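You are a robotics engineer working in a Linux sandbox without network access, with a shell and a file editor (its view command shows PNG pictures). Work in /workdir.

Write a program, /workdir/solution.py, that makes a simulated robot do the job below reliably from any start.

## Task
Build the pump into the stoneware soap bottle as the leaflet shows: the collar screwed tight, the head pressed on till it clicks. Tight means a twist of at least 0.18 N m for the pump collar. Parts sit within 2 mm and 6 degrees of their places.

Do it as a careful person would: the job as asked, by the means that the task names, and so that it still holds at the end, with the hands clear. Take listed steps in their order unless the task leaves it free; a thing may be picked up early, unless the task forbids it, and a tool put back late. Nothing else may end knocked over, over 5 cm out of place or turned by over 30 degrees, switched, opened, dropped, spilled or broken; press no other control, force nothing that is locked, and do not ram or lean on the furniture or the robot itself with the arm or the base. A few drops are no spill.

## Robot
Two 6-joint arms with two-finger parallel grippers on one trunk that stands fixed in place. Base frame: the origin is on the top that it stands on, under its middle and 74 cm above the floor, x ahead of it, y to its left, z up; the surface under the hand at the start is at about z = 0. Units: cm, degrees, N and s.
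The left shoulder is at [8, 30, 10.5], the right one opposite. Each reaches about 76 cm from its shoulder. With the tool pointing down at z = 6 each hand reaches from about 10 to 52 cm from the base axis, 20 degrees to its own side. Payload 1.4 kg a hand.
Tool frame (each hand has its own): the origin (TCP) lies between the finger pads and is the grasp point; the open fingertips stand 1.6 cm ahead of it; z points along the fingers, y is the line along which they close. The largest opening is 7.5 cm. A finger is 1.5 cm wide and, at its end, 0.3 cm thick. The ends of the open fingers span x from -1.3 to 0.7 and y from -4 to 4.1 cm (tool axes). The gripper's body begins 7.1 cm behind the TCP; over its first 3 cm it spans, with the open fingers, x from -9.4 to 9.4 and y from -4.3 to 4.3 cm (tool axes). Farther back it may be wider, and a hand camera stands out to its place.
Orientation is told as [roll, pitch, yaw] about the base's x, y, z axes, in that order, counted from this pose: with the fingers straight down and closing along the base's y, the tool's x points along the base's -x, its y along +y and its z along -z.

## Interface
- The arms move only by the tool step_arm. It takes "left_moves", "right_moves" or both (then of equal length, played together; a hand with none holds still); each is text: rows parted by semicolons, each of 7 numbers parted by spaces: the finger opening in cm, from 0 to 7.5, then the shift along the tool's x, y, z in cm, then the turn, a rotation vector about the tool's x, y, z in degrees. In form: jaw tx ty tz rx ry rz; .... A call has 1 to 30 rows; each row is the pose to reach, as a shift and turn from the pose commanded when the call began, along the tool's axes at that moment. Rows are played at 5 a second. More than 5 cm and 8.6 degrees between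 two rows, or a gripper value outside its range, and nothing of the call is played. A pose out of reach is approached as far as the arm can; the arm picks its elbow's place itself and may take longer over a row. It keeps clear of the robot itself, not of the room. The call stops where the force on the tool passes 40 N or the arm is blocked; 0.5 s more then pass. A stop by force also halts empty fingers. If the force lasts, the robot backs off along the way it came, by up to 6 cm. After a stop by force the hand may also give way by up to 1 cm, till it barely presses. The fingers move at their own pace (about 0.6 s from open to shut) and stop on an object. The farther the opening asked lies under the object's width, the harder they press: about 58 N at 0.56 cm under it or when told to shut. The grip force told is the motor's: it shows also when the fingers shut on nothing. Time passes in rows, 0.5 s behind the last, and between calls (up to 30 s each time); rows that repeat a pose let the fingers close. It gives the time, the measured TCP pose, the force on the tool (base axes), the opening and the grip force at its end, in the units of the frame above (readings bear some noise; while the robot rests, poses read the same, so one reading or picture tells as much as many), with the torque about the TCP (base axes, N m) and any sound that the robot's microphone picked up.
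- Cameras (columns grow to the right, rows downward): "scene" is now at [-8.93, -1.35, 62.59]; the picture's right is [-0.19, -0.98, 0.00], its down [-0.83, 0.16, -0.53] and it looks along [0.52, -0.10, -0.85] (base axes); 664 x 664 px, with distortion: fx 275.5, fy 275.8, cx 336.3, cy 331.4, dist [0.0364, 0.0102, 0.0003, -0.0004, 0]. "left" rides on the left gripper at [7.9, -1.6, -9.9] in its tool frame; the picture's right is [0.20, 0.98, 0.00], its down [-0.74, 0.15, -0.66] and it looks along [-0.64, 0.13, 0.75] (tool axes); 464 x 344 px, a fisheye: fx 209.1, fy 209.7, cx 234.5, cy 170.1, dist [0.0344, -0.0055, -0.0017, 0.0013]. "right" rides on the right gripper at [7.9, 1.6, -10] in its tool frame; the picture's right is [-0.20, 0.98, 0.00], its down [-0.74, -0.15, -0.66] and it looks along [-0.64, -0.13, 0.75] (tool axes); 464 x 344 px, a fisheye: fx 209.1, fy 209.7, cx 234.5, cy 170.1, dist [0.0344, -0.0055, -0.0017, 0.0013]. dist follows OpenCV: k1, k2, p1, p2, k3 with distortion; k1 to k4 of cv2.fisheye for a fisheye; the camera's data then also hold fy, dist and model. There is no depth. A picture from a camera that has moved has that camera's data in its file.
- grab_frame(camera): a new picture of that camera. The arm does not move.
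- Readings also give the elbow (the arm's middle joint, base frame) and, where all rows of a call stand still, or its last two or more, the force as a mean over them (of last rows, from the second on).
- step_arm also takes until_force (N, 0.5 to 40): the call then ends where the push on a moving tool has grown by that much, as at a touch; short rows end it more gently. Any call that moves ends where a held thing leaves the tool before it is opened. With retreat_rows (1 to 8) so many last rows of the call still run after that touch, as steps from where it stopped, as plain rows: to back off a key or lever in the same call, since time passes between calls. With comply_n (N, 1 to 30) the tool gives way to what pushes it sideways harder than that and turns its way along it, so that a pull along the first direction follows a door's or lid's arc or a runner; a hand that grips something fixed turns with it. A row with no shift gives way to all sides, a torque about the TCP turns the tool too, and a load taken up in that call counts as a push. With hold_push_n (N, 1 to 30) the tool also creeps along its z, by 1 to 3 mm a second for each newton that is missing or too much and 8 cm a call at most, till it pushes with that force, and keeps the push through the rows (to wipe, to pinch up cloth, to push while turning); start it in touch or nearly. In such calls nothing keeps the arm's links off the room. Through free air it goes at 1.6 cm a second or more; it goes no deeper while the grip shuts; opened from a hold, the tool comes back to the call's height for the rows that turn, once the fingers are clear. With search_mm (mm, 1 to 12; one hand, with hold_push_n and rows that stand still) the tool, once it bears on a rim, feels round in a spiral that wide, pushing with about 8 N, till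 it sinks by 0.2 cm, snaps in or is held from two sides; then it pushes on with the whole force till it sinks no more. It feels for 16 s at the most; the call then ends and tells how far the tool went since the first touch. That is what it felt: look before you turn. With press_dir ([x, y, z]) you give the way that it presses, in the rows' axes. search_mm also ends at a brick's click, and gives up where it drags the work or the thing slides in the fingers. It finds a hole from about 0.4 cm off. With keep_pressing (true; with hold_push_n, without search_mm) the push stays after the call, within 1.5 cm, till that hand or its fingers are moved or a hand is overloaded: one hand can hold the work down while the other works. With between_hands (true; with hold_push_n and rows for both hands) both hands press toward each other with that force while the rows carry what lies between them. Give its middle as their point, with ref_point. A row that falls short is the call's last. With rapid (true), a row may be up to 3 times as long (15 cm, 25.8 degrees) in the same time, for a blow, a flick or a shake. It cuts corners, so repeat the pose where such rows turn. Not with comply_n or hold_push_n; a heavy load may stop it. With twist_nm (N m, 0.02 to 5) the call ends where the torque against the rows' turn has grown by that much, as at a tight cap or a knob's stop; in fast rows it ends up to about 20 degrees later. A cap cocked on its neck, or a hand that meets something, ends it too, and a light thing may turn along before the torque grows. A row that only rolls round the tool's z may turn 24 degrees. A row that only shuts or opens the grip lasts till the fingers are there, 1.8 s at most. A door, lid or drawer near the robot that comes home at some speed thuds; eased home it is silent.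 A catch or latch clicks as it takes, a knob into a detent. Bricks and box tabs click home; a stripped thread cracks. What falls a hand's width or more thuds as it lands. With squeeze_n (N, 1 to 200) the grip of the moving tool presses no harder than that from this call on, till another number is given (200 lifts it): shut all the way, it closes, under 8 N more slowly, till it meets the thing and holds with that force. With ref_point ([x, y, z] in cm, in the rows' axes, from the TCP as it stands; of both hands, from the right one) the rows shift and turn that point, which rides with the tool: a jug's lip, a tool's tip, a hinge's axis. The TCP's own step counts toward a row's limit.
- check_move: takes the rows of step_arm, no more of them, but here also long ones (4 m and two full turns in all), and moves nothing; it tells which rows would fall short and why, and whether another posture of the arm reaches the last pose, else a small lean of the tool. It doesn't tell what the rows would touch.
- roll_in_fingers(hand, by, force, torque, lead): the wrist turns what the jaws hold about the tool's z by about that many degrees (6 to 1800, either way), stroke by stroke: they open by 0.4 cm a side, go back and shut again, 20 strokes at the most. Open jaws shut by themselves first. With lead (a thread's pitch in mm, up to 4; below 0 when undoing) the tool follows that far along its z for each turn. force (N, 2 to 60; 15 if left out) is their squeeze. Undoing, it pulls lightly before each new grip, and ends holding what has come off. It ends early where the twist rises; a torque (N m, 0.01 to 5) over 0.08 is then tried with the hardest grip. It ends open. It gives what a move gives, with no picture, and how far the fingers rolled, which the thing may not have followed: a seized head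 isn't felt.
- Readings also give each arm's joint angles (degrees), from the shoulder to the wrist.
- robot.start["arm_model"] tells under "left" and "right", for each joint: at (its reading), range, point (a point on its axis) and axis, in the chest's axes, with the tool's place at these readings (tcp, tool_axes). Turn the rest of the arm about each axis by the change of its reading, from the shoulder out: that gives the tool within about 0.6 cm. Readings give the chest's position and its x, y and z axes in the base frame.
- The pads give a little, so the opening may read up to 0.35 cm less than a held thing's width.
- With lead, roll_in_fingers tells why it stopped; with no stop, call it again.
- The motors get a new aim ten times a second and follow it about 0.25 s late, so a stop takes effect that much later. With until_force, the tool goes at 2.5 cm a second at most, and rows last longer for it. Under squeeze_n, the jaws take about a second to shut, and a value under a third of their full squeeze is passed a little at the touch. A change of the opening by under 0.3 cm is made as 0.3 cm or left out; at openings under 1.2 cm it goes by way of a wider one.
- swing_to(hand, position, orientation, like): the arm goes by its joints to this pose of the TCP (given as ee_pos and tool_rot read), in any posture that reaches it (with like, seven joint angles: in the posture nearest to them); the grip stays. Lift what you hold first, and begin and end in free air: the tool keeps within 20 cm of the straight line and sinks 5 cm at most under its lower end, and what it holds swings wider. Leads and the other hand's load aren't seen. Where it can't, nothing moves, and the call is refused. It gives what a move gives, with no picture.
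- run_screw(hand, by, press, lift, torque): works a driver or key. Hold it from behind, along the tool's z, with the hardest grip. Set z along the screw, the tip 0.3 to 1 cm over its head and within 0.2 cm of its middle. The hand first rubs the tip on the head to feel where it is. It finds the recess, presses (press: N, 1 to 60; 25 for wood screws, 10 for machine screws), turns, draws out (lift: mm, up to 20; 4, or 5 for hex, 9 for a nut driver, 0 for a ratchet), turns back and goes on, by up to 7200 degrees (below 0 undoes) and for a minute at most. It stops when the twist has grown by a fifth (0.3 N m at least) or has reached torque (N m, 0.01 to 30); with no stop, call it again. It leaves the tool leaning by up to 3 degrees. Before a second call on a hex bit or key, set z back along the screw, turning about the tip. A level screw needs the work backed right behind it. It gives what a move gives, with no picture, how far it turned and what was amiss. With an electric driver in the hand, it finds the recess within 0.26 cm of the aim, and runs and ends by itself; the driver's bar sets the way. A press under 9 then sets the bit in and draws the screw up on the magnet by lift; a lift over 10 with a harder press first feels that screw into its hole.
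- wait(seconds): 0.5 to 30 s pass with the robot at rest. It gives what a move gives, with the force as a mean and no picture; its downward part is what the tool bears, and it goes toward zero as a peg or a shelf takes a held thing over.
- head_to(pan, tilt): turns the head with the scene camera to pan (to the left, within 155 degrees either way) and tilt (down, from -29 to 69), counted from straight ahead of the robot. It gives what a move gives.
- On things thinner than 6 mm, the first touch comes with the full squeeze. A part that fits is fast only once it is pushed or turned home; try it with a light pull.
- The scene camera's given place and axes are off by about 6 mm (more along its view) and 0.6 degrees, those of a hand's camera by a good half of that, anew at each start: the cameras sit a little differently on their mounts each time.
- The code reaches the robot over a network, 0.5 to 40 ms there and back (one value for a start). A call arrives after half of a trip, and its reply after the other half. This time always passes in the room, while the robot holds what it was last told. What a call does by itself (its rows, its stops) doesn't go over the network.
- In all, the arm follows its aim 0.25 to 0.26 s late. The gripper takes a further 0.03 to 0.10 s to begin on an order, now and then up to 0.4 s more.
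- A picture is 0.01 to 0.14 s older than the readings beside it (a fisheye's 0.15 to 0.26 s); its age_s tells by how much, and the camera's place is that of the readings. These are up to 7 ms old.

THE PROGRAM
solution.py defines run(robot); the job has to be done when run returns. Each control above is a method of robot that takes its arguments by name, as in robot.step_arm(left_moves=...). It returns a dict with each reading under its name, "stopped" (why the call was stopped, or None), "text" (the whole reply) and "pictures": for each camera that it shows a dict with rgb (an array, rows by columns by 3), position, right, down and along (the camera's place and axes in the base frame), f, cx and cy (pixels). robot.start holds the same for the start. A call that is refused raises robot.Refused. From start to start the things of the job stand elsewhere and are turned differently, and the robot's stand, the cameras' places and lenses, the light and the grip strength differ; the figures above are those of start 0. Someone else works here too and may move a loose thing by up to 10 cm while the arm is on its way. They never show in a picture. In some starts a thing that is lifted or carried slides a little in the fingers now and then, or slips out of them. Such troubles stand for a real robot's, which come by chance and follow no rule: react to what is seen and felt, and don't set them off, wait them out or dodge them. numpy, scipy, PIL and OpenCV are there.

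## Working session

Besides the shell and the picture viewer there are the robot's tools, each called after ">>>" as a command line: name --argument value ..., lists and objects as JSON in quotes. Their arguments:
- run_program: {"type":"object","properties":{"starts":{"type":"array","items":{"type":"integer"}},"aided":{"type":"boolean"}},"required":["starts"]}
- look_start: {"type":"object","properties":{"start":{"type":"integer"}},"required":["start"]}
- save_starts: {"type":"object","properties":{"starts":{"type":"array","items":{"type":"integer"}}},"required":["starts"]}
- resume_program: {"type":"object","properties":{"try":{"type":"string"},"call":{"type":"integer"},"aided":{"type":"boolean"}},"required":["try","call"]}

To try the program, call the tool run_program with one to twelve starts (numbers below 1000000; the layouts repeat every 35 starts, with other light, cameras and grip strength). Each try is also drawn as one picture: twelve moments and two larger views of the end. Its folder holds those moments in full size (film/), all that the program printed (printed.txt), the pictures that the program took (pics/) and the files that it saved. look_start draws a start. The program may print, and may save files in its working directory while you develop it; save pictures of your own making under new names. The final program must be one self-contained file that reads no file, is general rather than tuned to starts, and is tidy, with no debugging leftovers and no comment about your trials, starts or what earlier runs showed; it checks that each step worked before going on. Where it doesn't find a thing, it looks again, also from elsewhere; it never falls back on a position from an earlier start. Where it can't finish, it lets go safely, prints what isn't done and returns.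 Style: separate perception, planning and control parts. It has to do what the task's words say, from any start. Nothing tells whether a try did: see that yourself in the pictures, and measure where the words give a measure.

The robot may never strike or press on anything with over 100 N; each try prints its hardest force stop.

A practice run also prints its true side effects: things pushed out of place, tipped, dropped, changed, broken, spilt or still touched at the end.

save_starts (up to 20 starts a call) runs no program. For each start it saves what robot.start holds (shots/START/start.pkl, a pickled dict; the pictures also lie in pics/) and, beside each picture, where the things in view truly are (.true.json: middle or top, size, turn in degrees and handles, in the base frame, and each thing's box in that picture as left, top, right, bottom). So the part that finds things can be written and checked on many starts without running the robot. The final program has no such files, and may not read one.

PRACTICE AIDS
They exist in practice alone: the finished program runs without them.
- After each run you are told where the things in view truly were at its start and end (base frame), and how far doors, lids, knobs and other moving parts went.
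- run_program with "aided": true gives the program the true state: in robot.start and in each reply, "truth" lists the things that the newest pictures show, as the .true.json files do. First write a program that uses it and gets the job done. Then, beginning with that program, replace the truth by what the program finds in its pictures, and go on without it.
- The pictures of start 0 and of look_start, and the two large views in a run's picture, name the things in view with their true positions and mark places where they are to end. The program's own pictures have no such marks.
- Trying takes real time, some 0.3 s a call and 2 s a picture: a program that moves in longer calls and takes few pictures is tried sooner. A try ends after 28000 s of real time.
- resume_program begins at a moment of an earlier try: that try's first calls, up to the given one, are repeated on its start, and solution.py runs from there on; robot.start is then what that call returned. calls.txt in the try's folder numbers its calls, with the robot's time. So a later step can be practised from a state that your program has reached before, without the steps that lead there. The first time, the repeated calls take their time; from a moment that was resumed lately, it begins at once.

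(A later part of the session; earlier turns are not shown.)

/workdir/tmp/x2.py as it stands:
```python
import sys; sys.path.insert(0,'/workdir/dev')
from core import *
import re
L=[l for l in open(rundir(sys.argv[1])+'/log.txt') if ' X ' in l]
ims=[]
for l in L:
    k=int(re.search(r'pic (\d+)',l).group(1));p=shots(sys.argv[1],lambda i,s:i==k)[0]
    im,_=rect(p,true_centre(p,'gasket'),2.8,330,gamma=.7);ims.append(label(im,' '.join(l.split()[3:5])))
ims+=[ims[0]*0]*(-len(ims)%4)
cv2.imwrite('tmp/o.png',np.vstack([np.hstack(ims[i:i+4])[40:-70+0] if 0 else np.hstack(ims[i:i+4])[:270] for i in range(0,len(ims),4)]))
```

```bash
cd /workdir; cat dev/harness.py dev/lg.sh dev/build.sh dev/x2.py; grep -n "CHECKPOINT" runs/023_start33/log.txt
```

```text
import pickle, time, traceback, os, io
np.set_printoptions(precision=2, suppress=True, linewidth=220)
NAMES = {'bottle': 'stoneware bottle', 'gasket': 'neck gasket', 'barrel': 'pump barrel', 'ball': 'valve ball', 'spring': 'pump spring',
         'piston': 'pump piston', 'collar': 'pump collar', 'head': 'pump head'}
KINDS = {k.name: k for k in (BOTTLE, GASKET, BARREL, BALL, SPRING, PISTON, COLLAR, HEAD)}
class Dev:
    truth = {}; shots = []; calls = 0; tag = None; t0 = time.time(); time = 0; worker = job = None; pictures = []; trace = []; fits = []; reply = None
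_log = open('log.txt', 'w')
def log(*a): print('[%d %.0fs]' % (Dev.calls, Dev.time), *a, file=_log, flush=True)
_call = Link.call
def call(self, name, **kw):
    r = _call(self, name, **kw)
    if r is None: log('REFUSED', name, {k: v for k, v in kw.items() if 'moves' not in k}); return r
    Dev.calls += 1; Dev.time = r.get('time_s', Dev.time); Dev.reply = r
    for t in r.get('truth', []): Dev.truth[t['name']] = dict(t, call=Dev.calls)
    odd = [l for l in r['text'].split('\n') if l and not l.startswith(('time_s', 'left', 'right', 'chest', 'head pan')) or 'reach' in l]
    if name != 'grab_frame':
        if r['stopped'] or odd: log('NOTE', name, r['stopped'], odd)
        Dev.trace.append((Dev.calls, name, {h: (a.command, a.reading, a.force, a.moment, a.gap) for h, a in self.arms.items()}))
    return r
Link.call = call
_develop = Eyes.develop
def develop(self, camera, data):
    p = _develop(self, camera, data)
    p.index = len(Dev.shots); Dev.pictures = Dev.pictures[-30:] + [p]
    Dev.shots.append(dict(camera=camera, data={k: v for k, v in data.items() if k != 'rgb'}, png=cv2.imencode('.png', data['rgb'][..., ::-1])[1], pose=p.pose, cov=p.cov, tag=Dev.tag, call=Dev.calls,
        arms={h: dict(base=a.base, angles=a.angles, gap=a.gap, reading=a.reading, lag=a.lag, mount=a.calibration.mount, held=a.held and a.held.kind.name, grasp=a.held and a.held.seat) for h, a in self.arms.items()},
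        truth=dict(Dev.truth), board=self.room.board.pose, things={n: t.pose for n, t in self.room.things.items()}, built=list(self.room.built), support=self.room.board.support * self.room.board.points))
    return p
Eyes.develop = develop
def dump():
    pickle.dump(Dev.shots, open('shots.pkl', 'wb')); pickle.dump(dict(trace=Dev.trace, fits=Dev.fits), open('trace.pkl', 'wb'))
    log('real %.0f s cpu %.0f s, %d calls, %d pictures' % (time.time() - Dev.t0, time.process_time(), Dev.calls, len(Dev.shots)))
def to_world(room):
    B = Dev.truth['blue work board']
    return room.board.pose @ inverse(pose([*B['centre'][:2], 0], rot_z(B['yaw'] + 90)))
def true_centre(room, name): return apply(to_world(room), Dev.truth[NAMES[name]]['centre'])
def rel(name):
    """true centre of a part relative to the bottle's foot"""
    if NAMES[name] not in Dev.truth: return ''
    T, B = Dev.truth[NAMES[name]], Dev.truth[NAMES['bottle']]
    return 'TRUE %s origin %s tilt %s yaw %s (call %d) bottle %s tilt %s yaw %s' % (name, np.array(T['centre']) - B['centre'] + [0, 0, 5.2 - KINDS[name].middle[2]], T['tilt'], T['yaw'], T.get('call', 0), B['centre'], B['tilt'], B['yaw'])
def err(t):
    W = Dev.worker
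    if NAMES.get(t.kind.name) not in Dev.truth or 'blue work board' not in Dev.truth: return ''
    T = Dev.truth[NAMES[t.kind.name]]
    return 'err %s%s' % (apply(t.pose, t.kind.middle) - true_centre(Dev.job.room, t.kind.name), ' T%.0f' % T['tilt'] if T['tilt'] > 1 else '')
def note(what, *a):
    if what == 'measured':
        things, pictures = a
        Dev.fits.append(dict(things=[(t.kind.name, t.pose, t.cov) for t in things], pictures=[(p.index, p.pose) for p in pictures]))
        log('  measured #%d pics' % (len(Dev.fits) - 1), [p.index for p in pictures], *['| %s %.2f/%d t%.1f %s' % (t.kind.name, t.support, t.points, angle_between(t.axis, UP), err(t)) for t in things])
    elif what in ('before grip', 'gripped', 'lifted'):
        step, arm, tool = a
        log(what, step.name, 'pad off', apply(arm.tool, PAD) - apply(tool, PAD), 'gap', arm.gap, 'q', arm.angles.round(0), 'lag', arm.lag)
    elif what == 'gate':
        step, arm, goal, off = a
        log(what, step.name, 'off', off, 'turn', difference(arm.tool, goal)[3:], 'gap', arm.gap, rel(step.name))
    elif what in ('dipped', 'stroke'):
        step, arm, *rest = a
        log(what, step.name, np.array(rest), 'lag', arm.lag, rel(step.name))
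    elif what == 'way':
        step, way = a
        log('WAY', step.name, 'cost %.1f' % way.cost, way.hand, 'spare' if way.pinch is step.spare else step.pinches.index(way.pinch), 'lean %.0f' % angle_between(way.hold[:3, 2], -UP), 'open', way.opening, 'cpu %.0f' % time.process_time())
    elif what == 'found':
        name, m = a
        log('found', name, *(['NONE'] if m.pose is None else ['fit %.2f at' % m.fit, m.pose[:3, 3], 't%.0f' % angle_between(m.pose[:3, 2], UP), err(Thing(KINDS[name], m.pose))]))
    elif what == 'rival':
        name, m, t = a
        log('  rival', name, 'score %.2f fit %.2f t%.0f -> t%.0f support %.2f' % (m.score, m.fit, angle_between(m.pose[:3, 2], UP), angle_between(t.axis, UP), t.support))
    elif what == 'seat':
        log('SEAT', a[0].name, np.array(a[1:]), rel(a[0].name))
    elif what == 'inside':
        log('inside', a[0].name, 'pic', len(Dev.shots) - 1, np.array(a[1:]), rel(a[0].name))
    elif what == 'tighten':
        turn, twist, other, arm, holder, start = a
        log('  tighten turn %.1f twist %.3f holder %.3f' % (turn, twist, other), 'read %.1f' % -difference(arm.tool, start)[5], 'F', arm.force, holder.force, 'M', arm.moment, holder.moment)
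    elif what == 'tightening':
        log('TIGHTENING', a[0], a[1][:3, 3], a[1][:3, 2])
    else: log(what, *[round(x, 2) if isinstance(x, float) else x for x in a])
_print = print
def print(*a, **k):
    _print(*a, **k)
    if 'file' not in k: log('SAYS', *a)
_build = Job.build
def build(self, step):
    Dev.tag = step.name; Dev.worker = self.worker; checkpoint(step.name); _build(self, step)
Job.build = build
_screw = Screwer.screw
def screw(self, step):
    Dev.tag = 'screw'; checkpoint('screw'); _screw(self, step)
Screwer.screw = screw
_tighten = Screwer.tighten
def tighten(self, step):
    Dev.tag = 'tighten'; checkpoint('tighten'); return _tighten(self, step)
Screwer.tighten = tighten
_survey = Job.survey
def survey(self, arm):
    tag, Dev.tag = Dev.tag, 'survey'; r = _survey(self, arm); Dev.tag = tag; return r
Job.survey = survey
def run(robot):
    try:
        if robot.start.get('time_s', 0) > 1:
            job = restore(robot, RESUME)
            try:
                for step in STEPS:
                    if step.name in job.to_do: job.build(step)
            except Trouble as trouble: print(trouble)
            job.clear_away(); print('to do', job.to_do)
        else:
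            for t in robot.start.get('truth', []): Dev.truth[t['name']] = dict(t, call=0)
            Dev.job = Job(robot); Dev.job.run()
    except Exception:
        log(traceback.format_exc()); _print(traceback.format_exc()[-700:])
    finally:
        for n in KINDS: log('END', rel(n))
        dump()
SHARED = STEPS + [p for s in STEPS for p in (*s.pinches, s.spare)] + [BODY_PINCH]
class _P(pickle.Pickler):
    def persistent_id(s, o):
        if o is Dev.job.link.robot: return 'robot'
        if isinstance(o, (Step, Pinch)) and o in SHARED: return 'shared:%d' % SHARED.index(o)
        if isinstance(o, Backdrop): return 'none'
        if isinstance(o, Kind) and o.name in KINDS: return 'kind:' + o.name
        if isinstance(o, type) or callable(o) and hasattr(o, '__code__'):
            if globals().get(o.__name__) is o: return 'global:' + o.__name__
def checkpoint(name):
    f = io.BytesIO(); _P(f).dump((Dev.job, Dev.truth, Dev.calls, Dev.time)); open('state_%d.pkl' % Dev.calls, 'wb').write(f.getvalue()); log('CHECKPOINT', name, Dev.calls)
def restore(robot, path):
    class U(pickle.Unpickler):
        def persistent_load(s, i): return robot if i == 'robot' else None if i == 'none' else SHARED[int(i[7:])] if i.startswith('shared:') else KINDS[i[5:]] if i.startswith('kind:') else globals()[i[7:]]
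    Dev.job, Dev.truth, Dev.calls, Dev.time = U(open(path, 'rb')).load(); Dev.worker = Dev.job.worker; Dev.job.finder.latest = {}
    log('restored', Dev.time, robot.start.get('time_s'))
    return Dev.job
#!/bin/sh
# lg.sh run [grep -v pattern]
grep -v "${2:-measured\|CHECK\|before grip}" /workdir/runs/$1*/log.txt | sed 's/ (call [0-9]*)//; s/  */ /g; s/\[ /[/g; s/ \]/]/g' | cut -c1-${3:-210}
#!/bin/sh
cd /workdir && cat src/*.py "$@" > solution.py && python3 -m py_compile solution.py

RESUME = '/workdir/runs/021_start19/state_36.pkl'
def run(robot):
    try:
        job = restore(robot, RESUME); W = job.worker; step = STEPS[0]; Dev.tag = 'x'
        arm = W.take(step); W.sight(arm, True); W.set_down(arm)
        thing = W.things['gasket']
        for lean, squeeze, depth in ((0, 4, 0.3), (15, 4, 0.3), (0, 10, 0.5), (-20, 4, 0.3), (53, 10, 0.3)):
            W.examine(thing)
            pinch = step.pinches[1]
            opts = []
            for hand in SIDE:
                for spin in range(0, 360, 15):
                    tool = thing.pose @ pinch.hold(spin, lean)
                    s = W.grasps.strain(hand, [tool, shifted(tool, UP * 2.5)], 4.2, [thing], 0.1)
                    if s < np.inf: opts.append((s, hand, spin))
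            if not opts: log('no option', lean); continue
            s, hand, spin = min(opts); arm = W.arms[hand]; other = W.other(arm); hold = pinch.hold(spin, lean)
            tool = thing.pose @ hold
            figs = [arm.figure(W.posture(arm, shifted(tool, UP * z)), 4.2) for z in (0, 3)]
            W.park(other)
            arm.fingers(4.2, 200); W.travel(arm, W.posture(arm, shifted(tool, UP * 2.5)))
            spots = W.planner.lookouts(other.hand, thing.position, (11, 18), (15, 35), 1.5, 30, 4000, figs)
            if spots:
                W.travel(other, max(spots, key=lambda sp: abs(unit(sp[1] - thing.position) @ tool[:3, 0]) + .3 * abs(unit(sp[1] - thing.position) @ tool[:3, 1]) - np.linalg.norm(sp[1] - thing.position) / 15)[0])
            W.finder.refine(thing, W.eyes.look(hand)); tool = thing.pose @ hold
            def snap(what):
                W.eyes.look(other.hand); W.eyes.look(hand)
                log('X', lean, what, 'pic', len(Dev.shots) - 2, 'gap', arm.gap, 'corners z', apply(arm.tool, PAD_CORNERS)[:, 2] - BOARD_TOP, 'F', arm.force, 'lag', arm.lag, Dev.truth['neck gasket']['centre'], Dev.truth['neck gasket']['tilt'], Dev.truth['neck gasket']['size'])
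            arm.line(shifted(tool, UP * 0.35)); arm.settle(tool, PAD, W.GRIP_GAUGE); snap('settled')
            arm.dip(depth); snap('dipped'); arm.relax()
            arm.fingers(0, squeeze, 8); snap('shut')
            arm.line(shifted(arm.tool, UP * 0.5)); snap('lifted')
            arm.dip(0.4); arm.fingers(4.2, 200, 4); arm.line(shifted(arm.tool, UP * 4))
    except Exception:
        log(traceback.format_exc()); _print(traceback.format_exc()[-700:])
    finally: dump()
12:[38 67s] CHECKPOINT gasket 38
30:[80 135s] CHECKPOINT barrel 80
67:[153 253s] CHECKPOINT ball 153
83:[191 326s] CHECKPOINT spring 191
109:[236 399s] CHECKPOINT piston 236
134:[278 460s] CHECKPOINT collar 278
170:[336 534s] CHECKPOINT screw 336
191:[447 772s] CHECKPOINT tighten 447
220:[515 871s] CHECKPOINT head 515
```

```bash
cd /workdir; cat src/20_shapes.py src/31_kinds.py src/32_calibration.py
```

```text
# ======================================================================================
# MODELS: the shapes of the things and of the gripper
# ======================================================================================


class Lathe:
    """A solid of revolution about the z axis of `frame`. The profile lists (radius, height)
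    corners, going out along the bottom, up the outside and back in along the top. The corners
    numbered in `creases` show as an edge even where both their faces are seen."""

    CELL, BORDER = 0.02, 0.6

    def __init__(self, profile, frame=None, creases=()):
        self.frame, self.creases = np.eye(4) if frame is None else frame, creases
        self.corners = np.array(profile, float)
        along = unit(np.roll(self.corners, -1, 0) - self.corners)
        self.faces = np.stack([along[:, 1], -along[:, 0]], 1)
        self.low = np.array([0, self.corners[:, 1].min() - self.BORDER])
        self.high = self.corners.max(0) + self.BORDER
        width, height = ((self.high - self.low) / self.CELL).astype(int) + 2
        inside = np.zeros((height, width), np.uint8)
        cv2.fillPoly(inside, [np.round((self.corners - self.low) / self.CELL).astype(np.int32)], 1)
        self.table = self.CELL * (cv2.distanceTransform(1 - inside, cv2.DIST_L2, 5)
                                  - cv2.distanceTransform(inside, cv2.DIST_L2, 5) + inside)

    def distance(self, points):
        p = apply(inverse(self.frame), points)
        flat = np.stack([np.hypot(p[..., 0], p[..., 1]), p[..., 2]], -1)
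        near = np.clip(flat, self.low, self.high)
        cell = np.round((near - self.low) / self.CELL).astype(int)
        return self.table[cell[..., 1], cell[..., 0]] + np.linalg.norm(flat - near, axis=-1)

    def shell(self):
        """Points spread over the surface."""
        rings = [start + share * (end - start) for start, end in zip(self.corners, np.roll(self.corners, -1, 0))
                 for share in np.arange(0, 1, 1 / (1 + int(np.linalg.norm(end - start) / 1.2)))]
        points = np.vstack([[rot_z(turn)[:, 0] * r + UP * z for turn in np.arange(0, 360, 90 / (1 + int(r * 2)))]
                            for r, z in rings])
        return apply(self.frame, points[np.unique((points / 0.3).round(), axis=0, return_index=True)[1]])

    def outline(self, eye, step):
        """Points where the solid ends as seen from eye, and the outward normals there."""
        eye = apply(inverse(self.frame), eye)
        reach, towards = np.hypot(eye[0], eye[1]) + 1e-9, np.arctan2(eye[1], eye[0])
        rows = [np.zeros((0, 5))]
        for i, (r, z) in enumerate(self.corners):
            before, after = self.faces[i - 1], self.faces[i]
            if r > 0 and before[0] * after[1] > before[1] * after[0]:
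                turn = np.linspace(-np.pi, np.pi, max(8, int(2 * np.pi * r / step)), endpoint=False)
                view = np.stack([reach * np.cos(turn) - r, np.full_like(turn, eye[2] - z)], 1)
                a, b = view @ before, view @ after
                normal = unit(np.sign(a)[:, None] * (a[:, None] * after - b[:, None] * before))
                shown = (a * b < 0) | (np.minimum(a, b) > 0) & (i in self.creases)
                rows.append(np.column_stack([np.tile([r, z], (len(turn), 1)), normal, turn])[shown])
            end = self.corners[(i + 1) % len(self.corners)]
            if after[0] > 0.05:
                cosine = (after[0] * r + after[1] * (z - eye[2])) / (after[0] * reach)
                count = int(np.linalg.norm(end - [r, z]) / step + 0.5)
                if abs(cosine) < 1 and count:
                    line = [r, z] + (np.arange(count)[:, None] + 0.5) / count * (end - [r, z])
                    rows += [np.column_stack([line, np.tile([*after, side * np.arccos(cosine)], (count, 1))])
                             for side in (-1, 1)]
        r, z, out, up, turn = np.vstack(rows).T
        c, s = np.cos(turn + towards), np.sin(turn + towards)
        return (apply(self.frame, np.stack([r * c, r * s, z], 1)),
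                np.stack([out * c, out * s, up], 1) @ self.frame[:3, :3].T)


class Hull:
    """The convex solid round some corners."""

    def __init__(self, corners):
        self.corners = np.array(corners, float)
        hull = ConvexHull(self.corners)
        self.planes = np.unique(hull.equations.round(6), axis=0)
        self.edges = [(self.corners[np.delete(hull.simplices[i], k)], hull.equations[[i, j]])
                      for i, row in enumerate(hull.neighbors) for k, j in enumerate(row) if i < j]

    def distance(self, points):
        return (points @ self.planes[:, :3].T + self.planes[:, 3]).max(-1)

    def shell(self):
        return self.corners

    def hides(self, eye, points, swell):
        start = self.planes[:, :3] @ eye + self.planes[:, 3] - swell
        rate = (points - eye) @ self.planes[:, :3].T + 1e-9
        cut = -start / rate
        return np.where(rate < 0, cut, 0).max(-1) < np.where(rate > 0, cut, 1).min(-1)

    def outline(self, eye, step):
        points, normals = [np.zeros((0, 3))], [np.zeros((0, 3))]
        for (start, end), planes in self.edges:
            a, b = planes[:, :3] @ eye + planes[:, 3]
            if a * b < 0:
                count = max(1, int(np.linalg.norm(end - start) / step))
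                points.append(start + (np.arange(count)[:, None] + 0.5) / count * (end - start))
                normals.append(np.tile(unit(abs(b) * planes[0, :3] + abs(a) * planes[1, :3]), (count, 1)))
        return np.vstack(points), np.vstack(normals)


def loft(*sections):
    """The hull of rectangles, each given as (z, low x, high x, low y, high y)."""
    return Hull([(x, y, z) for z, x0, x1, y0, y1 in sections for x in (x0, x1) for y in (y0, y1)])


BOARD_HALF, BOARD_TOP, BOARD_BEVEL = np.array([14.0, 20.0]), 1.2, 0.3


class Slab:
    """The work board: x across its depth, y along its width, with rounded edges."""

    def distance(self, points):
        d = np.abs(points - UP * BOARD_TOP / 2) - [*BOARD_HALF, BOARD_TOP / 2] + BOARD_BEVEL
        return np.linalg.norm(np.maximum(d, 0), axis=-1) + np.minimum(d.max(-1), 0) - BOARD_BEVEL

    def shell(self):
        return np.array([[*-BOARD_HALF, 0], [*BOARD_HALF, BOARD_TOP]])

    def outline(self, eye, step):
        points, normals = [], []
        for axis, sign in ((0, 1), (0, -1), (1, 1), (1, -1)):
            out, along = np.eye(3)[axis] * sign, np.eye(3)[1 - axis]
            spine = out * (BOARD_HALF[axis] - BOARD_BEVEL) + UP * (BOARD_TOP - BOARD_BEVEL)
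            if eye @ out > BOARD_HALF[axis]:
                spine[2] = BOARD_BEVEL - 0.08
            normal = unit(np.cross(along, eye - spine))
            normal *= np.sign(normal @ out)
            run = np.arange(1 - BOARD_HALF[1 - axis], BOARD_HALF[1 - axis] - 0.9, max(step, 0.6))
            points.append(spine + BOARD_BEVEL * normal + run[:, None] * along)
            normals.append(np.tile(normal, (len(run), 1)))
        return np.vstack(points), np.vstack(normals)


def rod(start, end, radius, count):
    """Spheres (x, y, z, radius) along a line."""
    return np.column_stack([np.linspace(start, end, count), np.full(count, radius)])


def finger_spheres():
    rows = []
    for z, back in ((1.45, -0.7), (1.05, -1.1), (0.6, -1.55), (0.1, -2.0), (-0.5, -2.6), (-1.2, -3.3),
                    (-2.0, -4.1), (-2.9, -5.1), (-3.9, -7.0), (-5.2, -9.7)):
        r = np.interp(z, [-4.5, -1.0, 1.4], [1.05, 0.36, 0.15])
        rows.append(rod([back + r, r, z], [0.68 - r, r, z], r, int((0.68 - back) / max(0.45, 1.3 * r)) + 1))
    return np.vstack(rows)


FINGER_SPHERES = finger_spheres()
FINGER_TIP = [(1.38, -0.43, 0.65, 0, 0.29), (-1.0, -2.56, 0.65, 0.05, 0.69)]
FINGER_ROOT = [(-1.0, -2.56, 0.65, 0.05, 0.69), (-4.0, -5.25, 0.65, 0.26, 1.87)]
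FINGER_HULLS = [loft(*FINGER_TIP), loft(*FINGER_ROOT, (-5.7, -9.5, 0.65, 0.3, 2.25))]
PALM_HULL = loft((-5.5, -9.7, 0.7, -4.6, 4.6), (-8.6, -9.7, 0.7, -4.6, 4.6))


def gripper_spheres(hand, gap):
    finger = FINGER_SPHERES + [0, gap / 2, 0, 0]
    wide = max(4.4, gap / 2 + 2.3) - 1.5
    camera = [7.9, -1.6 * SIDE[hand], -10.7]
    return np.vstack([finger, finger * [1, -1, 1, 1], rod([-4.4, 0, -9.5], [-4.4, 0, -18], 3.1, 4),
                      *[rod([x, -wide, -6.9], [x, wide, -6.9], 1.9, 4) for x in (-8, -5.7, -3.4, -1.1)],
                      rod([0, 0, -11.6], camera, 0.8, 6), [[*camera, 1.7]]])


class Figure:
    """An arm as it stands at joint angles q, as spheres; `load` adds spheres in the tool's frame."""

    def __init__(self, hand, base, q, gap, load=None):
        points, axes, tool = chain(hand, q)
        points, axes = apply(base, points), axes @ base[:3, :3].T
        self.tool, self.gap = base @ tool, gap
        hand_part = gripper_spheres(hand, gap)
        if load is not None:
            hand_part = np.vstack([load, hand_part])
        hand_part[:, :3] = apply(self.tool, hand_part[:, :3])
        self.links = np.vstack([rod(points[4] + axes[4] * 3.5, points[4] + axes[4] * 6.5, 3.5, 2),
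                                rod(points[2], points[3], 4.2, 7), rod(points[3], points[4], 3.6, 3)[1:]])
        self.spheres = np.vstack([hand_part, self.links])
        self.upper_arm = rod(points[1], points[2], 5.0, 6)

    def hides(self, eye, points, margin=0.0):
        local_eye, local = apply(inverse(self.tool), eye), apply(inverse(self.tool), points)
        swell = margin * np.linalg.norm(local_eye)
        hidden = PALM_HULL.hides(local_eye, local, 0.1 + swell)
        for flip in ([1, 1, 1], [1, -1, 1]):
            for hull in FINGER_HULLS:
                hidden |= hull.hides(local_eye * flip - [0, self.gap / 2, 0],
                                     local * flip - [0, self.gap / 2, 0], 0.06 + swell)
        bulky = np.vstack([self.spheres[self.spheres[:, 3] > 2], self.spheres[-12:-11], self.upper_arm])
        bulky = bulky[np.linalg.norm(bulky[:, :3] - eye, axis=1) > bulky[:, 3] + 0.5]
        ahead = unit(points - eye) @ (bulky[:, :3] - eye).T
        crossed = (((bulky[:, :3] - eye) ** 2).sum(1) - ahead ** 2 < (bulky[:, 3] + swell) ** 2) & (ahead > 0)
        return hidden | (crossed & (ahead < np.linalg.norm(points - eye, axis=-1, keepdims=True))).any(-1)


def soft(value, width):
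    """0 well below zero, 1 well above it."""
    return 0.5 + 0.5 * np.tanh(value / width)


def blueness(rgb):
    return np.log((rgb[..., 2] + 8) / (rgb[..., 0] + 8))


def any_borders(inner, outer):
    return 1.0


def board_borders(inner, outer):
    return (soft(blueness(inner) + 0.03, 0.06) * soft(-0.08 - blueness(outer), 0.06)
            * soft(blueness(inner) - blueness(outer) - 0.25, 0.08)
            * soft(np.minimum(inner.max(-1), outer.max(-1)) - 50, 10))


def black_borders(inner, outer):
    return soft(outer.max(-1) / (inner.max(-1) + 10) - 1.35, 0.15) * soft(120 - inner.max(-1), 15)


def white_borders(inner, outer):
    return soft(0.3 - np.abs(blueness(inner) + 0.05), 0.05) * soft(inner.max(-1) - 30, 12)


def blue_borders(inner, outer):
    return soft(blueness(inner) - 0.45, 0.1) * soft(blueness(inner) - blueness(outer) - 0.15, 0.08)


def brass_borders(inner, outer):
    return soft(-0.1 - blueness(inner), 0.1) * soft(blueness(outer) - blueness(inner), 0.15)


def wood_borders(inner, outer):
    return soft(-0.25 - blueness(inner), 0.08) * soft(blueness(outer) - blueness(inner) - 0.2, 0.1)


class Kind:
    """What is known of a thing: its solids, and how its edges look."""

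    def __init__(self, name, solids, borders, contrast=0.5, opaque=True):
        self.name, self.solids, self.borders, self.contrast, self.opaque = name, solids, borders, contrast, opaque
        self.shell = np.vstack([solid.shell() for solid in solids])
        self.middle = (self.shell.min(0) + self.shell.max(0)) / 2
        self.radius = np.linalg.norm(self.shell - self.middle, axis=1).max() + 0.1


def tube(start, end, radius):
    """A closed cylinder between two points."""
    start, end = np.array(start, float), np.array(end, float)
    length = np.linalg.norm(end - start)
    return Lathe([(0, 0), (radius, 0), (radius, length), (0, length)], pose(start, rot_between(UP, end - start)))


BOARD = Kind("board", [Slab()], board_borders, 0.2)
BOTTLE = Kind("bottle", [Lathe([(0, 0), (2.75, 0), (2.9, 0.15), (2.9, 8.0), (2.77, 8.45), (2.3, 8.76), (1.47, 8.82),
                                (1.47, 10.35), (1.42, 10.4), (1.14, 10.4), (1.14, 6), (0, 6)], creases=[9])],
              white_borders)
GASKET = Kind("gasket", [Lathe([(1.1, 0), (1.41, 0), (1.46, 0.05), (1.46, 0.22), (1.41, 0.27), (1.1, 0.27)])],
              black_borders)
BARREL = Kind("barrel", [Lathe([(0, 0), (0.3, 0), (0.3, 5.12), (1.07, 5.81), (1.07, 9.7), (1.455, 9.7), (1.455, 10),
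                                (1.065, 10), (1.065, 10.79), (0.82, 10.79), (0.82, 7.1), (0, 7.1)], creases=[9])],
              white_borders, 0.3)
BALL = Kind("ball", [Lathe([(0.6 * np.sin(a), -0.6 * np.cos(a)) for a in np.linspace(0, np.pi, 13)])], any_borders)
SPRING = Kind("spring", [tube([0, 0, 0], [0, 0, 2.2], 0.72)], any_borders, opaque=False)
PISTON = Kind("piston", [Lathe([(0, 0), (0.7, 0), (0.745, 0.05), (0.745, 0.9), (0.7, 0.96), (0.49, 0.96), (0.49, 3.54),
                                (0.45, 3.58), (0, 3.58)])], blue_borders)
COLLAR = Kind("collar", [Lathe([(1.57, 0), (1.88, 0), (1.88, 2.56), (1.83, 2.61), (1.27, 2.61), (1.27, 2.93),
                                (0.56, 2.93), (0.56, 2.3), (1.57, 2.3)], creases=[6])], brass_borders)
HEAD = Kind("head", [Lathe([(0.52, 0), (0.85, 0), (0.85, 0.96), (1.16, 0.96), (1.28, 1.08), (1.28, 2.02), (1.1, 2.2),
                            (0, 2.2), (0, 0.95), (0.52, 0.95)]),
                     tube([1.1, 0, 1.63], [3.75, 0, 1.63], 0.32), tube([3.65, 0, 1.66], [4.2, 0, 1.25], 0.32)],
            brass_borders)


def finger_pair(gap):
    return Kind("fingers", [loft(*[(z, x0, x1, side * (y0 + gap / 2), side * (y1 + gap / 2))
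                                   for z, x0, x1, y0, y1 in sections])
                            for side in (1, -1) for sections in (FINGER_TIP, FINGER_ROOT)], black_borders, 0.3)


def peg(radius, height):
    return Kind("peg", [tube([0, 0, 0], [0, 0, height], radius)], wood_borders)


BLOCK = Kind("block", [loft((0, -2, 2, -2, 2), (3.6, -2, 2, -2, 2))], wood_borders)
PEG_SEATS = {GASKET: (-5.5, 7.5, 2.12), BALL: (-6.0, -8.0, 2.95)}  # on the board, as are the fixtures' places
FIXTURES = [(BLOCK, (6, 13)), (peg(1.12, 0.9), PEG_SEATS[GASKET][:2]), (peg(0.6, 1.15), PEG_SEATS[BALL][:2]),
            (peg(0.42, 0.82), (-4.5, 14)), (peg(0.42, 0.6), (5.5, -14))]


# ======================================================================================
# PERCEPTION 2: where the hands and their cameras truly are
# ======================================================================================

CAMERA_MOUNT = {"left": pose([7.91, -1.64, -10.0], rot([-34.36, -27.96, 74.69])),
                "right": pose([7.88, 1.63, -9.92], rot([-29.50, -36.24, 96.81]))}
STIFFNESS = np.array([1.4, 1.4, 1.4, 0.17, 0.17, 0.17])  # N m a degree
PLAY_TORQUE = np.array([0.3, 0.3, 0.3, 0.1, 0.1, 0.1])  # N m that take up a joint's play


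def weight_torques(hand, q):
    points, axes, tool = chain(hand, q)
    middles = np.vstack([points[0], (points[1:4] + points[2:5]) / 2, points[4], apply(tool, [-3.5, 0, -9])])
    masses = np.triu(np.tile([0, 1.47, 0.98, 0.47, 0.4, 0.7], (6, 1)))
    levers = masses @ middles - masses.sum(1, keepdims=True) * points
    return (np.cross(levers, -0.0981 * UP) * axes).sum(1)


class Calibration:
    """Learns from pictures of the board how an arm differs from its readings: the seat of its
    base and of its camera, and each joint's offset, sag and play. `lag` is command less reading."""

    MEAN = np.r_[0, 0, -0.2, 0, -0.8, np.zeros(8), 0.4, -0.4, 0, 0, 0,
                 0, 0.02, 0.02, 0.3, 0.24, 0.2, 0.15, 0.15, 0.1, 0.15, 0.2, 0.27]
    DEVIATION = np.r_[3, 2, 1.5, 0.4, 0.5, 0.7, 0.45, 0.35, 0.5, [0.3] * 3, 0.5, 0.8, 0.7, 3.5, 2.0, 3.0,
                      0.01, 0.05, 0.08, 0.18, 0.15, 0.1, 0.06, 0.1, 0.08, 0.07, 0.07, 0.1]
    START_DOUBT = np.array([0.9, 0.6, 0.2])  # how far the TCP may be from its first reading

    def __init__(self, hand, start):
        self.hand, self.start = hand, start
        self.values = self.MEAN.copy()
        self.sightings, self.finger_sightings = [], []
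        self._solve()

    @property
    def base(self):
        return pose(shoulder(self.hand) + self.values[:3], rot(self.values[3:6])) @ pose(-shoulder(self.hand))

    @property
    def mount(self):
        return moved(CAMERA_MOUNT[self.hand], self.values[6:12])

    def _terms(self, q, lag):
        weight = weight_torques(self.hand, q)
        return np.hstack([np.eye(6), np.diag(weight), np.diag(np.tanh((weight - STIFFNESS * lag) / PLAY_TORQUE))])

    def errors(self, q, lag):
        """True joint angles less their readings."""
        return self._terms(q, lag) @ self.values[12:]

    def tool(self, q, lag):
        return self.base @ forward(self.hand, q + self.errors(q, lag))

    def _riding(self, q, terms, seat):
        """The pose of something seated on the tool, its rates by the values, and its scatter."""
        points, axes, tool = chain(self.hand, q + terms @ self.values[12:])
        base = self.base
        points, axes, tool = apply(base, points), axes @ base[:3, :3].T, base @ tool
        place = tool @ seat
        by_joint = twists_about(axes, points, place[:3, 3])
        rates = np.hstack([np.eye(6, 3), twists_about(np.eye(3), points[:1], place[:3, 3]),
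                           np.kron(np.eye(2), tool[:3, :3]), by_joint @ terms])
        return place, rates, by_joint @ by_joint.T * 0.07 ** 2 + spread(0.015, 0.03)

    def camera(self, q, lag):
        """The camera's pose and its covariance."""
        camera, rates, scatter = self._riding(q, self._terms(q, lag), self.mount)
        return camera, rates @ self.cov @ rates.T + scatter

    @staticmethod
    def _evidence(picture, expected, cov):
        """What a fit has added to a camera's expected pose: a matrix and a vector of information."""
        before = np.linalg.inv(cov)
        return picture.pose, np.linalg.inv(picture.cov) - before, before @ difference(picture.pose, expected)

    def learn_board(self, q, lag, picture, expected, cov):
        self.sightings.append((q, self._terms(q, lag), *self._evidence(picture, expected, cov)))
        self._solve()

    def learn_fingers(self, picture, expected, cov):
        self.finger_sightings.append(self._evidence(picture, expected, cov))
        self._solve()

    def _solve(self):
        for _ in range(3 if len(self.sightings) < 8 else 1):
            information = np.diag(self.DEVIATION ** -2.0)
            pull = information @ (self.MEAN - self.values)
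            tool, rates, _ = self._riding(self.start, self._terms(self.start, 0), np.eye(4))
            rates[:, 6:12] = 0
            weighted = rates[:3].T / self.START_DOUBT ** 2
            information += weighted @ rates[:3]
            pull += weighted @ (forward(self.hand, self.start) - tool)[:3, 3]
            for seen, matrix, vector in self.finger_sightings:
                share = 1 / len(self.finger_sightings)
                information[6:12, 6:12] += share * matrix
                pull[6:12] += share * (vector - matrix @ difference(self.mount, seen))
            for q, terms, seen, matrix, vector in self.sightings:
                camera, rates, scatter = self._riding(q, terms, self.mount)
                soften = np.linalg.inv(np.eye(6) + matrix @ scatter)
                force = soften @ (vector - matrix @ difference(camera, seen))
                trust = 1 if len(self.sightings) < 8 else 1 / (1 + force @ scatter @ force / 15)
                information += trust * rates.T @ soften @ matrix @ rates
                pull += trust * rates.T @ force
            self.cov = np.linalg.inv(information)
            self.values = self.values + self.cov @ pull
```

```bash
cd /workdir; sed -n '220,300p' runs/023_start33/log.txt | sed 's/ (call [0-9]*)//; s/  */ /g; s/\[ /[/g; s/ \]/]/g; s/bottle \[.*//' | cut -c1-230
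```

```text
[515 871s] CHECKPOINT head 515
[516 871s] found bottle NONE
[522 889s] rival head score 7.80 fit 0.76 t73 -> t69 support 0.77
[522 889s] measured #77 pics [205] | head 0.75/131 t68.3 err [-0.22 -0.04 0.1] T68
[525 896s] rival head score 12.70 fit 0.75 t69 -> t69 support 0.69
[525 896s] measured #78 pics [205, 207] | head 0.70/296 t68.9 err [-0.22 0.01 -0.01] T68
[525 896s] WAY head cost 2.6 right 0 lean 75 open 3.8600000000000003 cpu 114
[529 903s] measured #79 pics [209] | head 0.70/118 t68.8 err [-0.22 -0.01 -0.02] T68
[529 903s] fill head 0.9864572 0.7823062
[538 915s] before grip head pad off [0.17 -0.05 -0.05] gap 3.87 q [42. 2. 41. 60. -12. 19.] lag [0.49 -1.52 0.02 1.36 -0.13 0.9]
[539 918s] gripped head pad off [0.07 -0.12 0.13] gap 2.47 q [42. 2. 41. 61. -12. 19.] lag [0.38 -1.29 0.15 0.75 -0.04 0.6]
[544 929s] measured #80 pics [211] | bottle 0.73/103 t0.0 err [0.24 0.03 -0.] | piston 0.54/21 t0.9 err [0.23 0.04 -0.03] | collar 0.76/81 t0.8 err [0.2 0.05 -0.01]
[549 938s] measured #81 pics [213, 214] | bottle 0.77/154 t0.0 err [0.21 0.03 -0.] | piston 0.75/52 t1.0 err [0.19 0.02 -0.05] | collar 0.60/150 t0.9 err [0.14 -0.01 -0.01] | head 0.67/201 t0.8 err [0.1 -0.11 -0.] T3
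[552 940s] measured #82 pics [215, 216] | bottle 0.73/155 t0.1 err [0.2 -0.01 -0.] | piston 0.57/51 t1.0 err [0.19 -0.05 -0.04] | collar 0.61/155 t0.8 err [0.13 -0.05 -0.01] | head 0.65/201 t0.6 err [0.15 -0.19 -0.07] T3
[552 940s] gate head off [0.09 0.06 -0.46] turn [-0.22 0.57 0.] gap 2.47 TRUE head origin [1.3 1.2 15.] tilt 3 yaw 131.0 
[558 945s] measured #83 pics [217, 218] | bottle 0.82/155 t0.0 err [0.2 0.02 -0.] | piston 0.61/48 t0.9 err [0.21 0.02 -0.04] | collar 0.61/153 t0.8 err [0.14 -0.02 -0.] | head 0.62/196 t4.8 err [0.17 -0.15 -0.05] T7
[558 945s] gate head off [0.02 0.17 -0.39] turn [2.06 4.35 0.] gap 2.47 TRUE head origin [1.3 1.3 15.] tilt 7 yaw 132.0 
[561 948s] measured #84 pics [219, 220] | bottle 0.73/159 t0.0 err [0.21 0. -0.] | piston 0.70/47 t1.0 err [0.21 -0.02 -0.04] | collar 0.63/157 t0.8 err [0.15 -0.02 -0.] | head 0.65/200 t0.9 err [0.13 -0.15 -0.05] T3
[561 948s] gate head off [-0.14 0.08 -0.14] turn [0.34 0.82 0.] gap 2.47 TRUE head origin [1.1 1.2 15.3] tilt 3 yaw 132.0 
[564 949s] measured #85 pics [221, 222] | bottle 0.70/148 t0.0 err [0.23 -0.02 -0.] | piston 0.57/43 t1.0 err [0.23 -0.04 -0.03] | collar 0.58/160 t0.8 err [0.17 -0.04 -0.] | head 0.61/197 t1.0 err [0.16 -0.16 -0.05] T2
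[564 949s] gate head off [0.49 -0.27 -0.52] turn [-0.83 0.59 0.] gap 2.47 TRUE head origin [1.7 0.8 14.] tilt 2 yaw 131.0 
[572 958s] measured #86 pics [223, 224] | bottle 0.66/163 t0.0 err [0.22 -0.06 -0.] | piston 0.70/41 t1.0 err [0.18 -0.08 -0.03] | collar 0.66/158 t0.8 err [0.17 -0.09 -0.] | head 0.63/199 t0.2 err [0.16 -0.2 -0.05] T2
[572 958s] gate head off [0.25 0.13 -0.25] turn [-0.11 0.15 0.] gap 2.47 TRUE head origin [1.4 1.2 14.3] tilt 2 yaw 131.0 
[580 966s] measured #87 pics [225, 226] | bottle 0.68/163 t0.0 err [0.22 -0.07 -0.] | piston 0.69/48 t1.0 err [0.19 -0.05 -0.04] | collar 0.66/154 t0.8 err [0.18 -0.08 0.01] | head 0.67/200 t0.8 err [0.18 -0.2 -0.] T2
[580 966s] gate head off [0.27 0.21 0.19] turn [0.75 0.09 0.] gap 2.47 TRUE head origin [1.4 1.3 14.7] tilt 2 yaw 132.0 
[588 974s] measured #88 pics [227, 228] | bottle 0.61/155 t0.0 err [0.21 -0.06 -0.] | piston 0.71/45 t1.0 err [0.18 -0.07 -0.04] | collar 0.63/161 t0.8 err [0.16 -0.09 -0.01] | head 0.62/197 t0.4 err [0.19 -0.16 0.02]
[588 974s] gate head off [0.18 -0.14 -0.16] turn [-0.34 0.23 0.] gap 2.47 TRUE head origin [1.3 0.9 14.3] tilt 1 yaw 132.0 
[596 984s] measured #89 pics [229, 230] | bottle 0.66/152 t0.0 err [0.22 -0.06 -0.] | piston 0.71/45 t1.0 err [0.19 -0.08 -0.04] | collar 0.67/162 t0.8 err [0.17 -0.09 -0.] | head 0.68/197 t0.8 err [0.19 -0.15 0.01]
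[596 984s] gate head off [0.07 -0.22 -0.09] turn [-0.63 -0.47 -0.] gap 2.47 TRUE head origin [1.2 0.8 14.4] tilt 1 yaw 131.0 
[604 992s] measured #90 pics [231, 232] | bottle 0.69/157 t0.0 err [0.23 -0.09 -0.] | piston 0.51/38 t1.0 err [0.21 -0.09 -0.03] | collar 0.66/161 t0.8 err [0.18 -0.12 0.] | head 0.62/201 t1.0 err [0.16 -0.18 0.07] T3
[604 992s] gate head off [0.1 -0.03 -0.31] turn [0.18 1.03 0.] gap 2.47 TRUE head origin [1.3 1. 14.1] tilt 3 yaw 132.0 
[612 1001s] measured #91 pics [233, 234] | bottle 0.61/152 t0.1 err [0.23 -0.16 0.] | piston 0.45/35 t0.9 err [0.16 -0.12 -0.13] T4 | collar 0.67/155 t0.8 err [0.19 -0.19 0.02] | head 0.65/202 t1.0 err [0.2 -0.24 0.] T3
[612 1001s] gate head off [0.09 -0.15 -0.48] turn [-0.07 0.94 0.] gap 2.47 TRUE head origin [1.3 0.8 14.] tilt 3 yaw 131.0 
[620 1012s] dipped head [-0.22] lag [0.2 2.55 1.82 3.23 8.1 0.52] TRUE head origin [1.5 0.8 14.] tilt 3 yaw 130.0 
[624 1014s] measured #92 pics [235, 236] | bottle 0.63/149 t0.0 err [0.25 -0.09 -0.] | piston 0.75/48 t1.0 err [0.23 -0.11 -0.04] | collar 0.65/152 t0.8 err [0.21 -0.07 0.01] | head 0.62/199 t1.0 err [0.12 -0.4 -0.12] T3
[624 1014s] gate head off [0.33 -0.7 -0.42] turn [-0.77 -0.66 -0.] gap 2.47 TRUE head origin [1.6 0.5 14.2] tilt 3 yaw 129.0 
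[632 1022s] measured #93 pics [237, 238] | bottle 0.65/171 t0.0 err [0.22 -0.06 -0.] | piston 0.69/49 t1.0 err [0.18 -0.08 -0.04] | collar 0.70/163 t0.8 err [0.15 -0.08 -0.01] | head 0.63/202 t0.2 err [0.14 -0.17 0.07] T3
[632 1022s] gate head off [0.29 0.01 0.08] turn [-0.2 0.21 -0.] gap 2.47 TRUE head origin [1.5 1. 14.5] tilt 3 yaw 130.0 
[640 1031s] measured #94 pics [239, 240] | bottle 0.65/154 t0.1 err [0.18 -0.18 -0.] | piston 0.35/34 t1.0 err [0.25 -0.02 -0.13] T4 | collar 0.66/158 t0.9 err [0.12 -0.12 -0.07] | head 0.59/199 t0.9 err [0.17 -0.15 0.08] T2
[640 1031s] gate head off [-0.05 -0.15 -0.5] turn [-0.96 0.13 -0.] gap 2.47 TRUE head origin [1.1 0.7 13.9] tilt 2 yaw 130.0 
[648 1040s] measured #95 pics [241, 242] | bottle 0.63/152 t0.0 err [0.2 -0.11 -0.] | piston 0.77/44 t1.0 err [0.18 -0.13 -0.04] | collar 0.64/157 t0.8 err [0.13 -0.11 -0.02] | head 0.65/200 t1.6 err [0.06 -0.18 0.09] T3
[648 1040s] gate head off [-0.11 -0.27 -0.16] turn [-1.19 1.16 0.] gap 2.47 TRUE head origin [1.2 0.7 14.2] tilt 3 yaw 130.0 
[656 1049s] measured #96 pics [243, 244] | bottle 0.64/174 t0.0 err [0.23 -0.13 -0.] | piston 0.65/48 t1.0 err [0.21 -0.15 -0.04] | collar 0.70/158 t0.8 err [0.18 -0.15 0.01] | head 0.67/203 t2.8 err [0.17 -0.28 0.03] T4
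[656 1049s] gate head off [0.2 0.14 -0.02] turn [2.71 -0.44 0.] gap 2.47 TRUE head origin [1.4 1.1 14.5] tilt 4 yaw 130.0 
[664 1058s] measured #97 pics [245, 246] | bottle 0.61/167 t0.0 err [0.23 -0.08 -0.] | piston 0.65/49 t1.0 err [0.21 -0.11 -0.03] | collar 0.72/165 t0.8 err [0.18 -0.1 -0.01] | head 0.64/201 t1.1 err [0.09 -0.31 0.01] T3
[664 1058s] gate head off [0.4 -0.06 -0.19] turn [0.98 0.49 0.] gap 2.47 TRUE head origin [1.7 1. 14.3] tilt 3 yaw 129.0 
[672 1066s] measured #98 pics [247, 248] | bottle 0.63/156 t0.0 err [0.22 -0.1 -0.] | piston 0.70/47 t1.0 err [0.21 -0.11 -0.04] | collar 0.63/160 t0.9 err [0.14 -0.1 -0.03] | head 0.59/197 t0.8 err [-0.03 -0.15 0.01] T2
[672 1066s] gate head off [-0.03 -0.32 -0.18] turn [0.28 0.77 0.] gap 2.47 TRUE head origin [1.4 0.6 14.3] tilt 2 yaw 129.0 
[680 1077s] dipped head [-0.32] lag [0.58 2.44 2.12 2.45 8.09 -0.46] TRUE head origin [1.4 0.8 13.9] tilt 7 yaw 128.0 
[682 1079s] pressed [0.6 0.1 14.3] 13.58
[683 1081s] pressed [-0.3 -0.8 19.2] 13.57
[684 1082s] pressed [-0.4 -0.8 22.] 13.51
[685 1083s] pressed [0.6 -1.9 24.5] 13.29
[686 1085s] pressed [0.9 0.1 24.2] 12.28
[687 1086s] pressed [2. -0.2 25.7] 11.72
[688 1087s] pressed [2.1 2.9 29.3] 11.68
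[689 1088s] NOTE step_arm stopped in row 4 (right hand): the arm was blocked (hand on something outside); the commanded pose is now the measured one ['stops so far: 1', 'stopped in row 4 (right hand): the arm was blocked (hand on 
[690 1090s] NOTE step_arm None ['stops so far: 1']
[691 1091s] NOTE step_arm None ['stops so far: 1']
[692 1093s] NOTE step_arm None ['stops so far: 1']
[693 1094s] NOTE step_arm None ['stops so far: 1']
[695 1094s] measured #99 pics [249, 250] | bottle 0.82/108 t0.0 err [0.27 -0.01 0.] | piston 0.81/18 t0.9 err [0.17 -0.03 -0.13] T3 | collar 0.52/146 t0.8 err [0.24 0.01 0.01] | head 0.25/179 t3.1 err [-0.22 -0.02 -0.] T29
[697 1094s] measured #100 pics [251, 252] | bottle 0.81/108 t0.0 err [0.26 -0.01 -0.] | piston 0.71/18 t0.9 err [0.17 -0.03 -0.13] T3 | collar 0.55/147 t0.8 err [0.23 0. 0.01] | head 0.24/182 t2.7 err [-0.25 -0. 0.06] T29
[697 1094s] SAYS the head is not to be seen in its place
[698 1097s] NOTE step_arm None ['stops so far: 1']
[699 1098s] NOTE step_arm None ['stops so far: 1']
[700 1100s] NOTE step_arm None ['stops so far: 1']
[701 1100s] found bottle NONE
[702 1106s] NOTE step_arm None ['stops so far: 1']
[703 1108s] NOTE step_arm None ['stops so far: 1']
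[704 1108s] found bottle NONE
[705 1108s] NOTE swing_to None ['stops so far: 1']
[706 1115s] NOTE step_arm None ['stops so far: 1']
[707 1118s] NOTE step_arm None ['stops so far: 1']
[708 1118s] found head NONE
[710 1124s] NOTE step_arm None ['stops so far: 1']
[713 1129s] NOTE step_arm None ['stops so far: 1']
[716 1133s] NOTE step_arm None ['stops so far: 1']
[719 1139s] NOTE step_arm None ['stops so far: 1']
[719 1139s] found head NONE
[721 1145s] NOTE step_arm None ['stops so far: 1']
```

```bash
cd /workdir; cat tmp/tr.py; cat src/10_geometry.py | sed -n 60,178p
```

```text
# when did things move that were not being handled?
import sys,pickle,glob,numpy as np
for r in sys.argv[1:]:
  for d in sorted(glob.glob('/workdir/runs/%s*'%r)):
    try: S=pickle.load(open(d+'/shots.pkl','rb'))
    except Exception: continue
    last={};out=[]
    for s in S:
        for n,t in s['truth'].items():
            k=n.split()[-1];c=np.array(t['centre'])
            if n in last and (np.linalg.norm(c-last[n][0])>.45 or abs(t['tilt']-last[n][1])>8) and k!=s['tag'] and k not in s['built'][1:] and not(k=='collar' and s['tag'] in('screw','tighten')) and not any(a['held']==k for a in s['arms'].values()) and k!=last[n][3]:
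                out.append('%s@%d-%d(%s) %s t%d->%s t%d'%(k,last[n][2],t['call'],s['tag'],last[n][0],last[n][1],c,t['tilt']))
            last[n]=(c,t['tilt'],t['call'],s['tag'])
    print(d.split('/')[-1],'; '.join(out)[:700])
def angle_between(a, b):
    return np.arccos(np.clip(unit(a) @ unit(b), -1, 1)) / RAD


def rot_between(a, b):
    """The smallest rotation that takes direction a to direction b."""
    axis = np.cross(a, b)
    if np.linalg.norm(axis) < 1e-9:
        axis = np.cross(a, [0.6, 0.8, 0.0] if abs(unit(a)[2]) > 0.5 else UP)
    return rot(unit(axis) * angle_between(a, b))


def heading(v):
    return np.arctan2(v[1], v[0]) / RAD


def wrap(angle):
    return (angle + 180) % 360 - 180


def pose(position=(0, 0, 0), rotation=None):
    t = np.eye(4)
    t[:3, 3] = position
    if rotation is not None:
        t[:3, :3] = rotation
    return t


def inverse(t):
    return pose(-t[:3, :3].T @ t[:3, 3], t[:3, :3].T)


def apply(t, points):
    return np.asarray(points, float) @ t[:3, :3].T + t[:3, 3]


def shifted(t, shift):
    return pose(t[:3, 3] + shift, t[:3, :3])


def turned(t, rotation, about):
    return pose(about + rotation @ (t[:3, 3] - about), rotation @ t[:3, :3])


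def moved(t, twist):
    """t shifted by twist[:3] and turned about its own origin by twist[3:], in base axes."""
    return pose(t[:3, 3] + twist[:3], rot(twist[3:]) @ t[:3, :3])


def difference(a, b):
    """The twist that moves pose b to pose a."""
    return np.r_[a[:3, 3] - b[:3, 3], rotvec(a[:3, :3] @ b[:3, :3].T)]


def twists_about(axes, points, origin):
    """Twists at origin (as columns) of turns by one degree about these lines."""
    return np.hstack([np.cross(axes, origin - points) * RAD, axes]).T


JOINT_LOW = np.array([-148.0, -88, -88, -88, -88, -118])
JOINT_HIGH = np.array([148.0, 118, 85, 88, 88, 118])
TOOL_DOWN = np.diag([-1.0, 1.0, -1.0])
FLANGE_TO_TOOL = np.array([[0.0, 0, 1], [0, 1, 0], [-1, 0, 0]])
UPPER_ARM, FOREARM, WRIST = 26.4, np.array([24.5, 0, 6.0]), 7.4
WRIST_TO_TCP = np.array([4.4, 0, 16.63])


def shoulder(hand):
    return np.array([6.0, 30.0 * SIDE[hand], 10.5])


def chain(hand, q):
    """Points on the joints' axes, those axes, and the tool's pose."""
    r0 = rot_z(q[0])
    r1, r2, r3 = (r0 @ rot_y(a) for a in np.cumsum(q[1:4]))
    r4 = r3 @ rot_z(q[4])
    tool = r4 @ rot_x(q[5]) @ FLANGE_TO_TOOL
    points = shoulder(hand) + np.cumsum(
        [np.zeros(3), r0[:, 0] * 2, r1[:, 2] * UPPER_ARM, r2 @ FOREARM, r3[:, 0] * WRIST, np.zeros(3)], axis=0)
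    axes = np.array([UP, r0[:, 1], r0[:, 1], r0[:, 1], r3[:, 2], r4[:, 0]])
    return points, axes, pose(points[5] + tool @ WRIST_TO_TCP, tool)


def forward(hand, q):
    return chain(hand, q)[2]


def backward(hand, t):
    """Joint angles of a tool pose (elbow up), or None beyond the arm's length."""
    wrist = t[:3, 3] - t[:3, :3] @ WRIST_TO_TCP - shoulder(hand)
    yaw = heading(wrist)
    m = rot_z(-yaw) @ t[:3, :3] @ FLANGE_TO_TOOL.T
    pitch = np.arctan2(-m[2, 0], m[0, 0])
    out = np.hypot(wrist[0], wrist[1]) - 2 - WRIST * np.cos(pitch)
    up = wrist[2] + WRIST * np.sin(pitch)
    fore = np.hypot(FOREARM[0], FOREARM[2])
    cosine = (out ** 2 + up ** 2 - UPPER_ARM ** 2 - fore ** 2) / (2 * UPPER_ARM * fore)
    if abs(cosine) > 1:
        return None
    bend = np.arccos(cosine)
    lift = np.arctan2(out, up) - np.arctan2(fore * np.sin(bend), UPPER_ARM + fore * cosine)
    elbow = bend - np.arctan2(FOREARM[0], FOREARM[2])
    return np.array([yaw * RAD, lift, elbow, pitch - lift - elbow, np.arcsin(np.clip(m[1, 0], -1, 1)),
                     np.arctan2(-m[1, 2], m[1, 1])]) / RAD


def joint_margin(q):
    return -99.0 if q is None else min((q - JOINT_LOW).min(), (JOINT_HIGH - q).min())


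def sweep(change):
    """About how many cm the hand travels, at most, when its joints change by so many degrees."""
    return np.abs(change) @ [45, 45, 40, 26, 19, 12] * RAD


def tool_axes(azimuth, lean):
    """Tool pointing down with its back (-x) towards azimuth; a positive lean swings the
    fingers that way and the camera under the hand, a negative one the camera over it."""
    return rot_z(azimuth) @ rot_y(-lean) @ TOOL_DOWN
```

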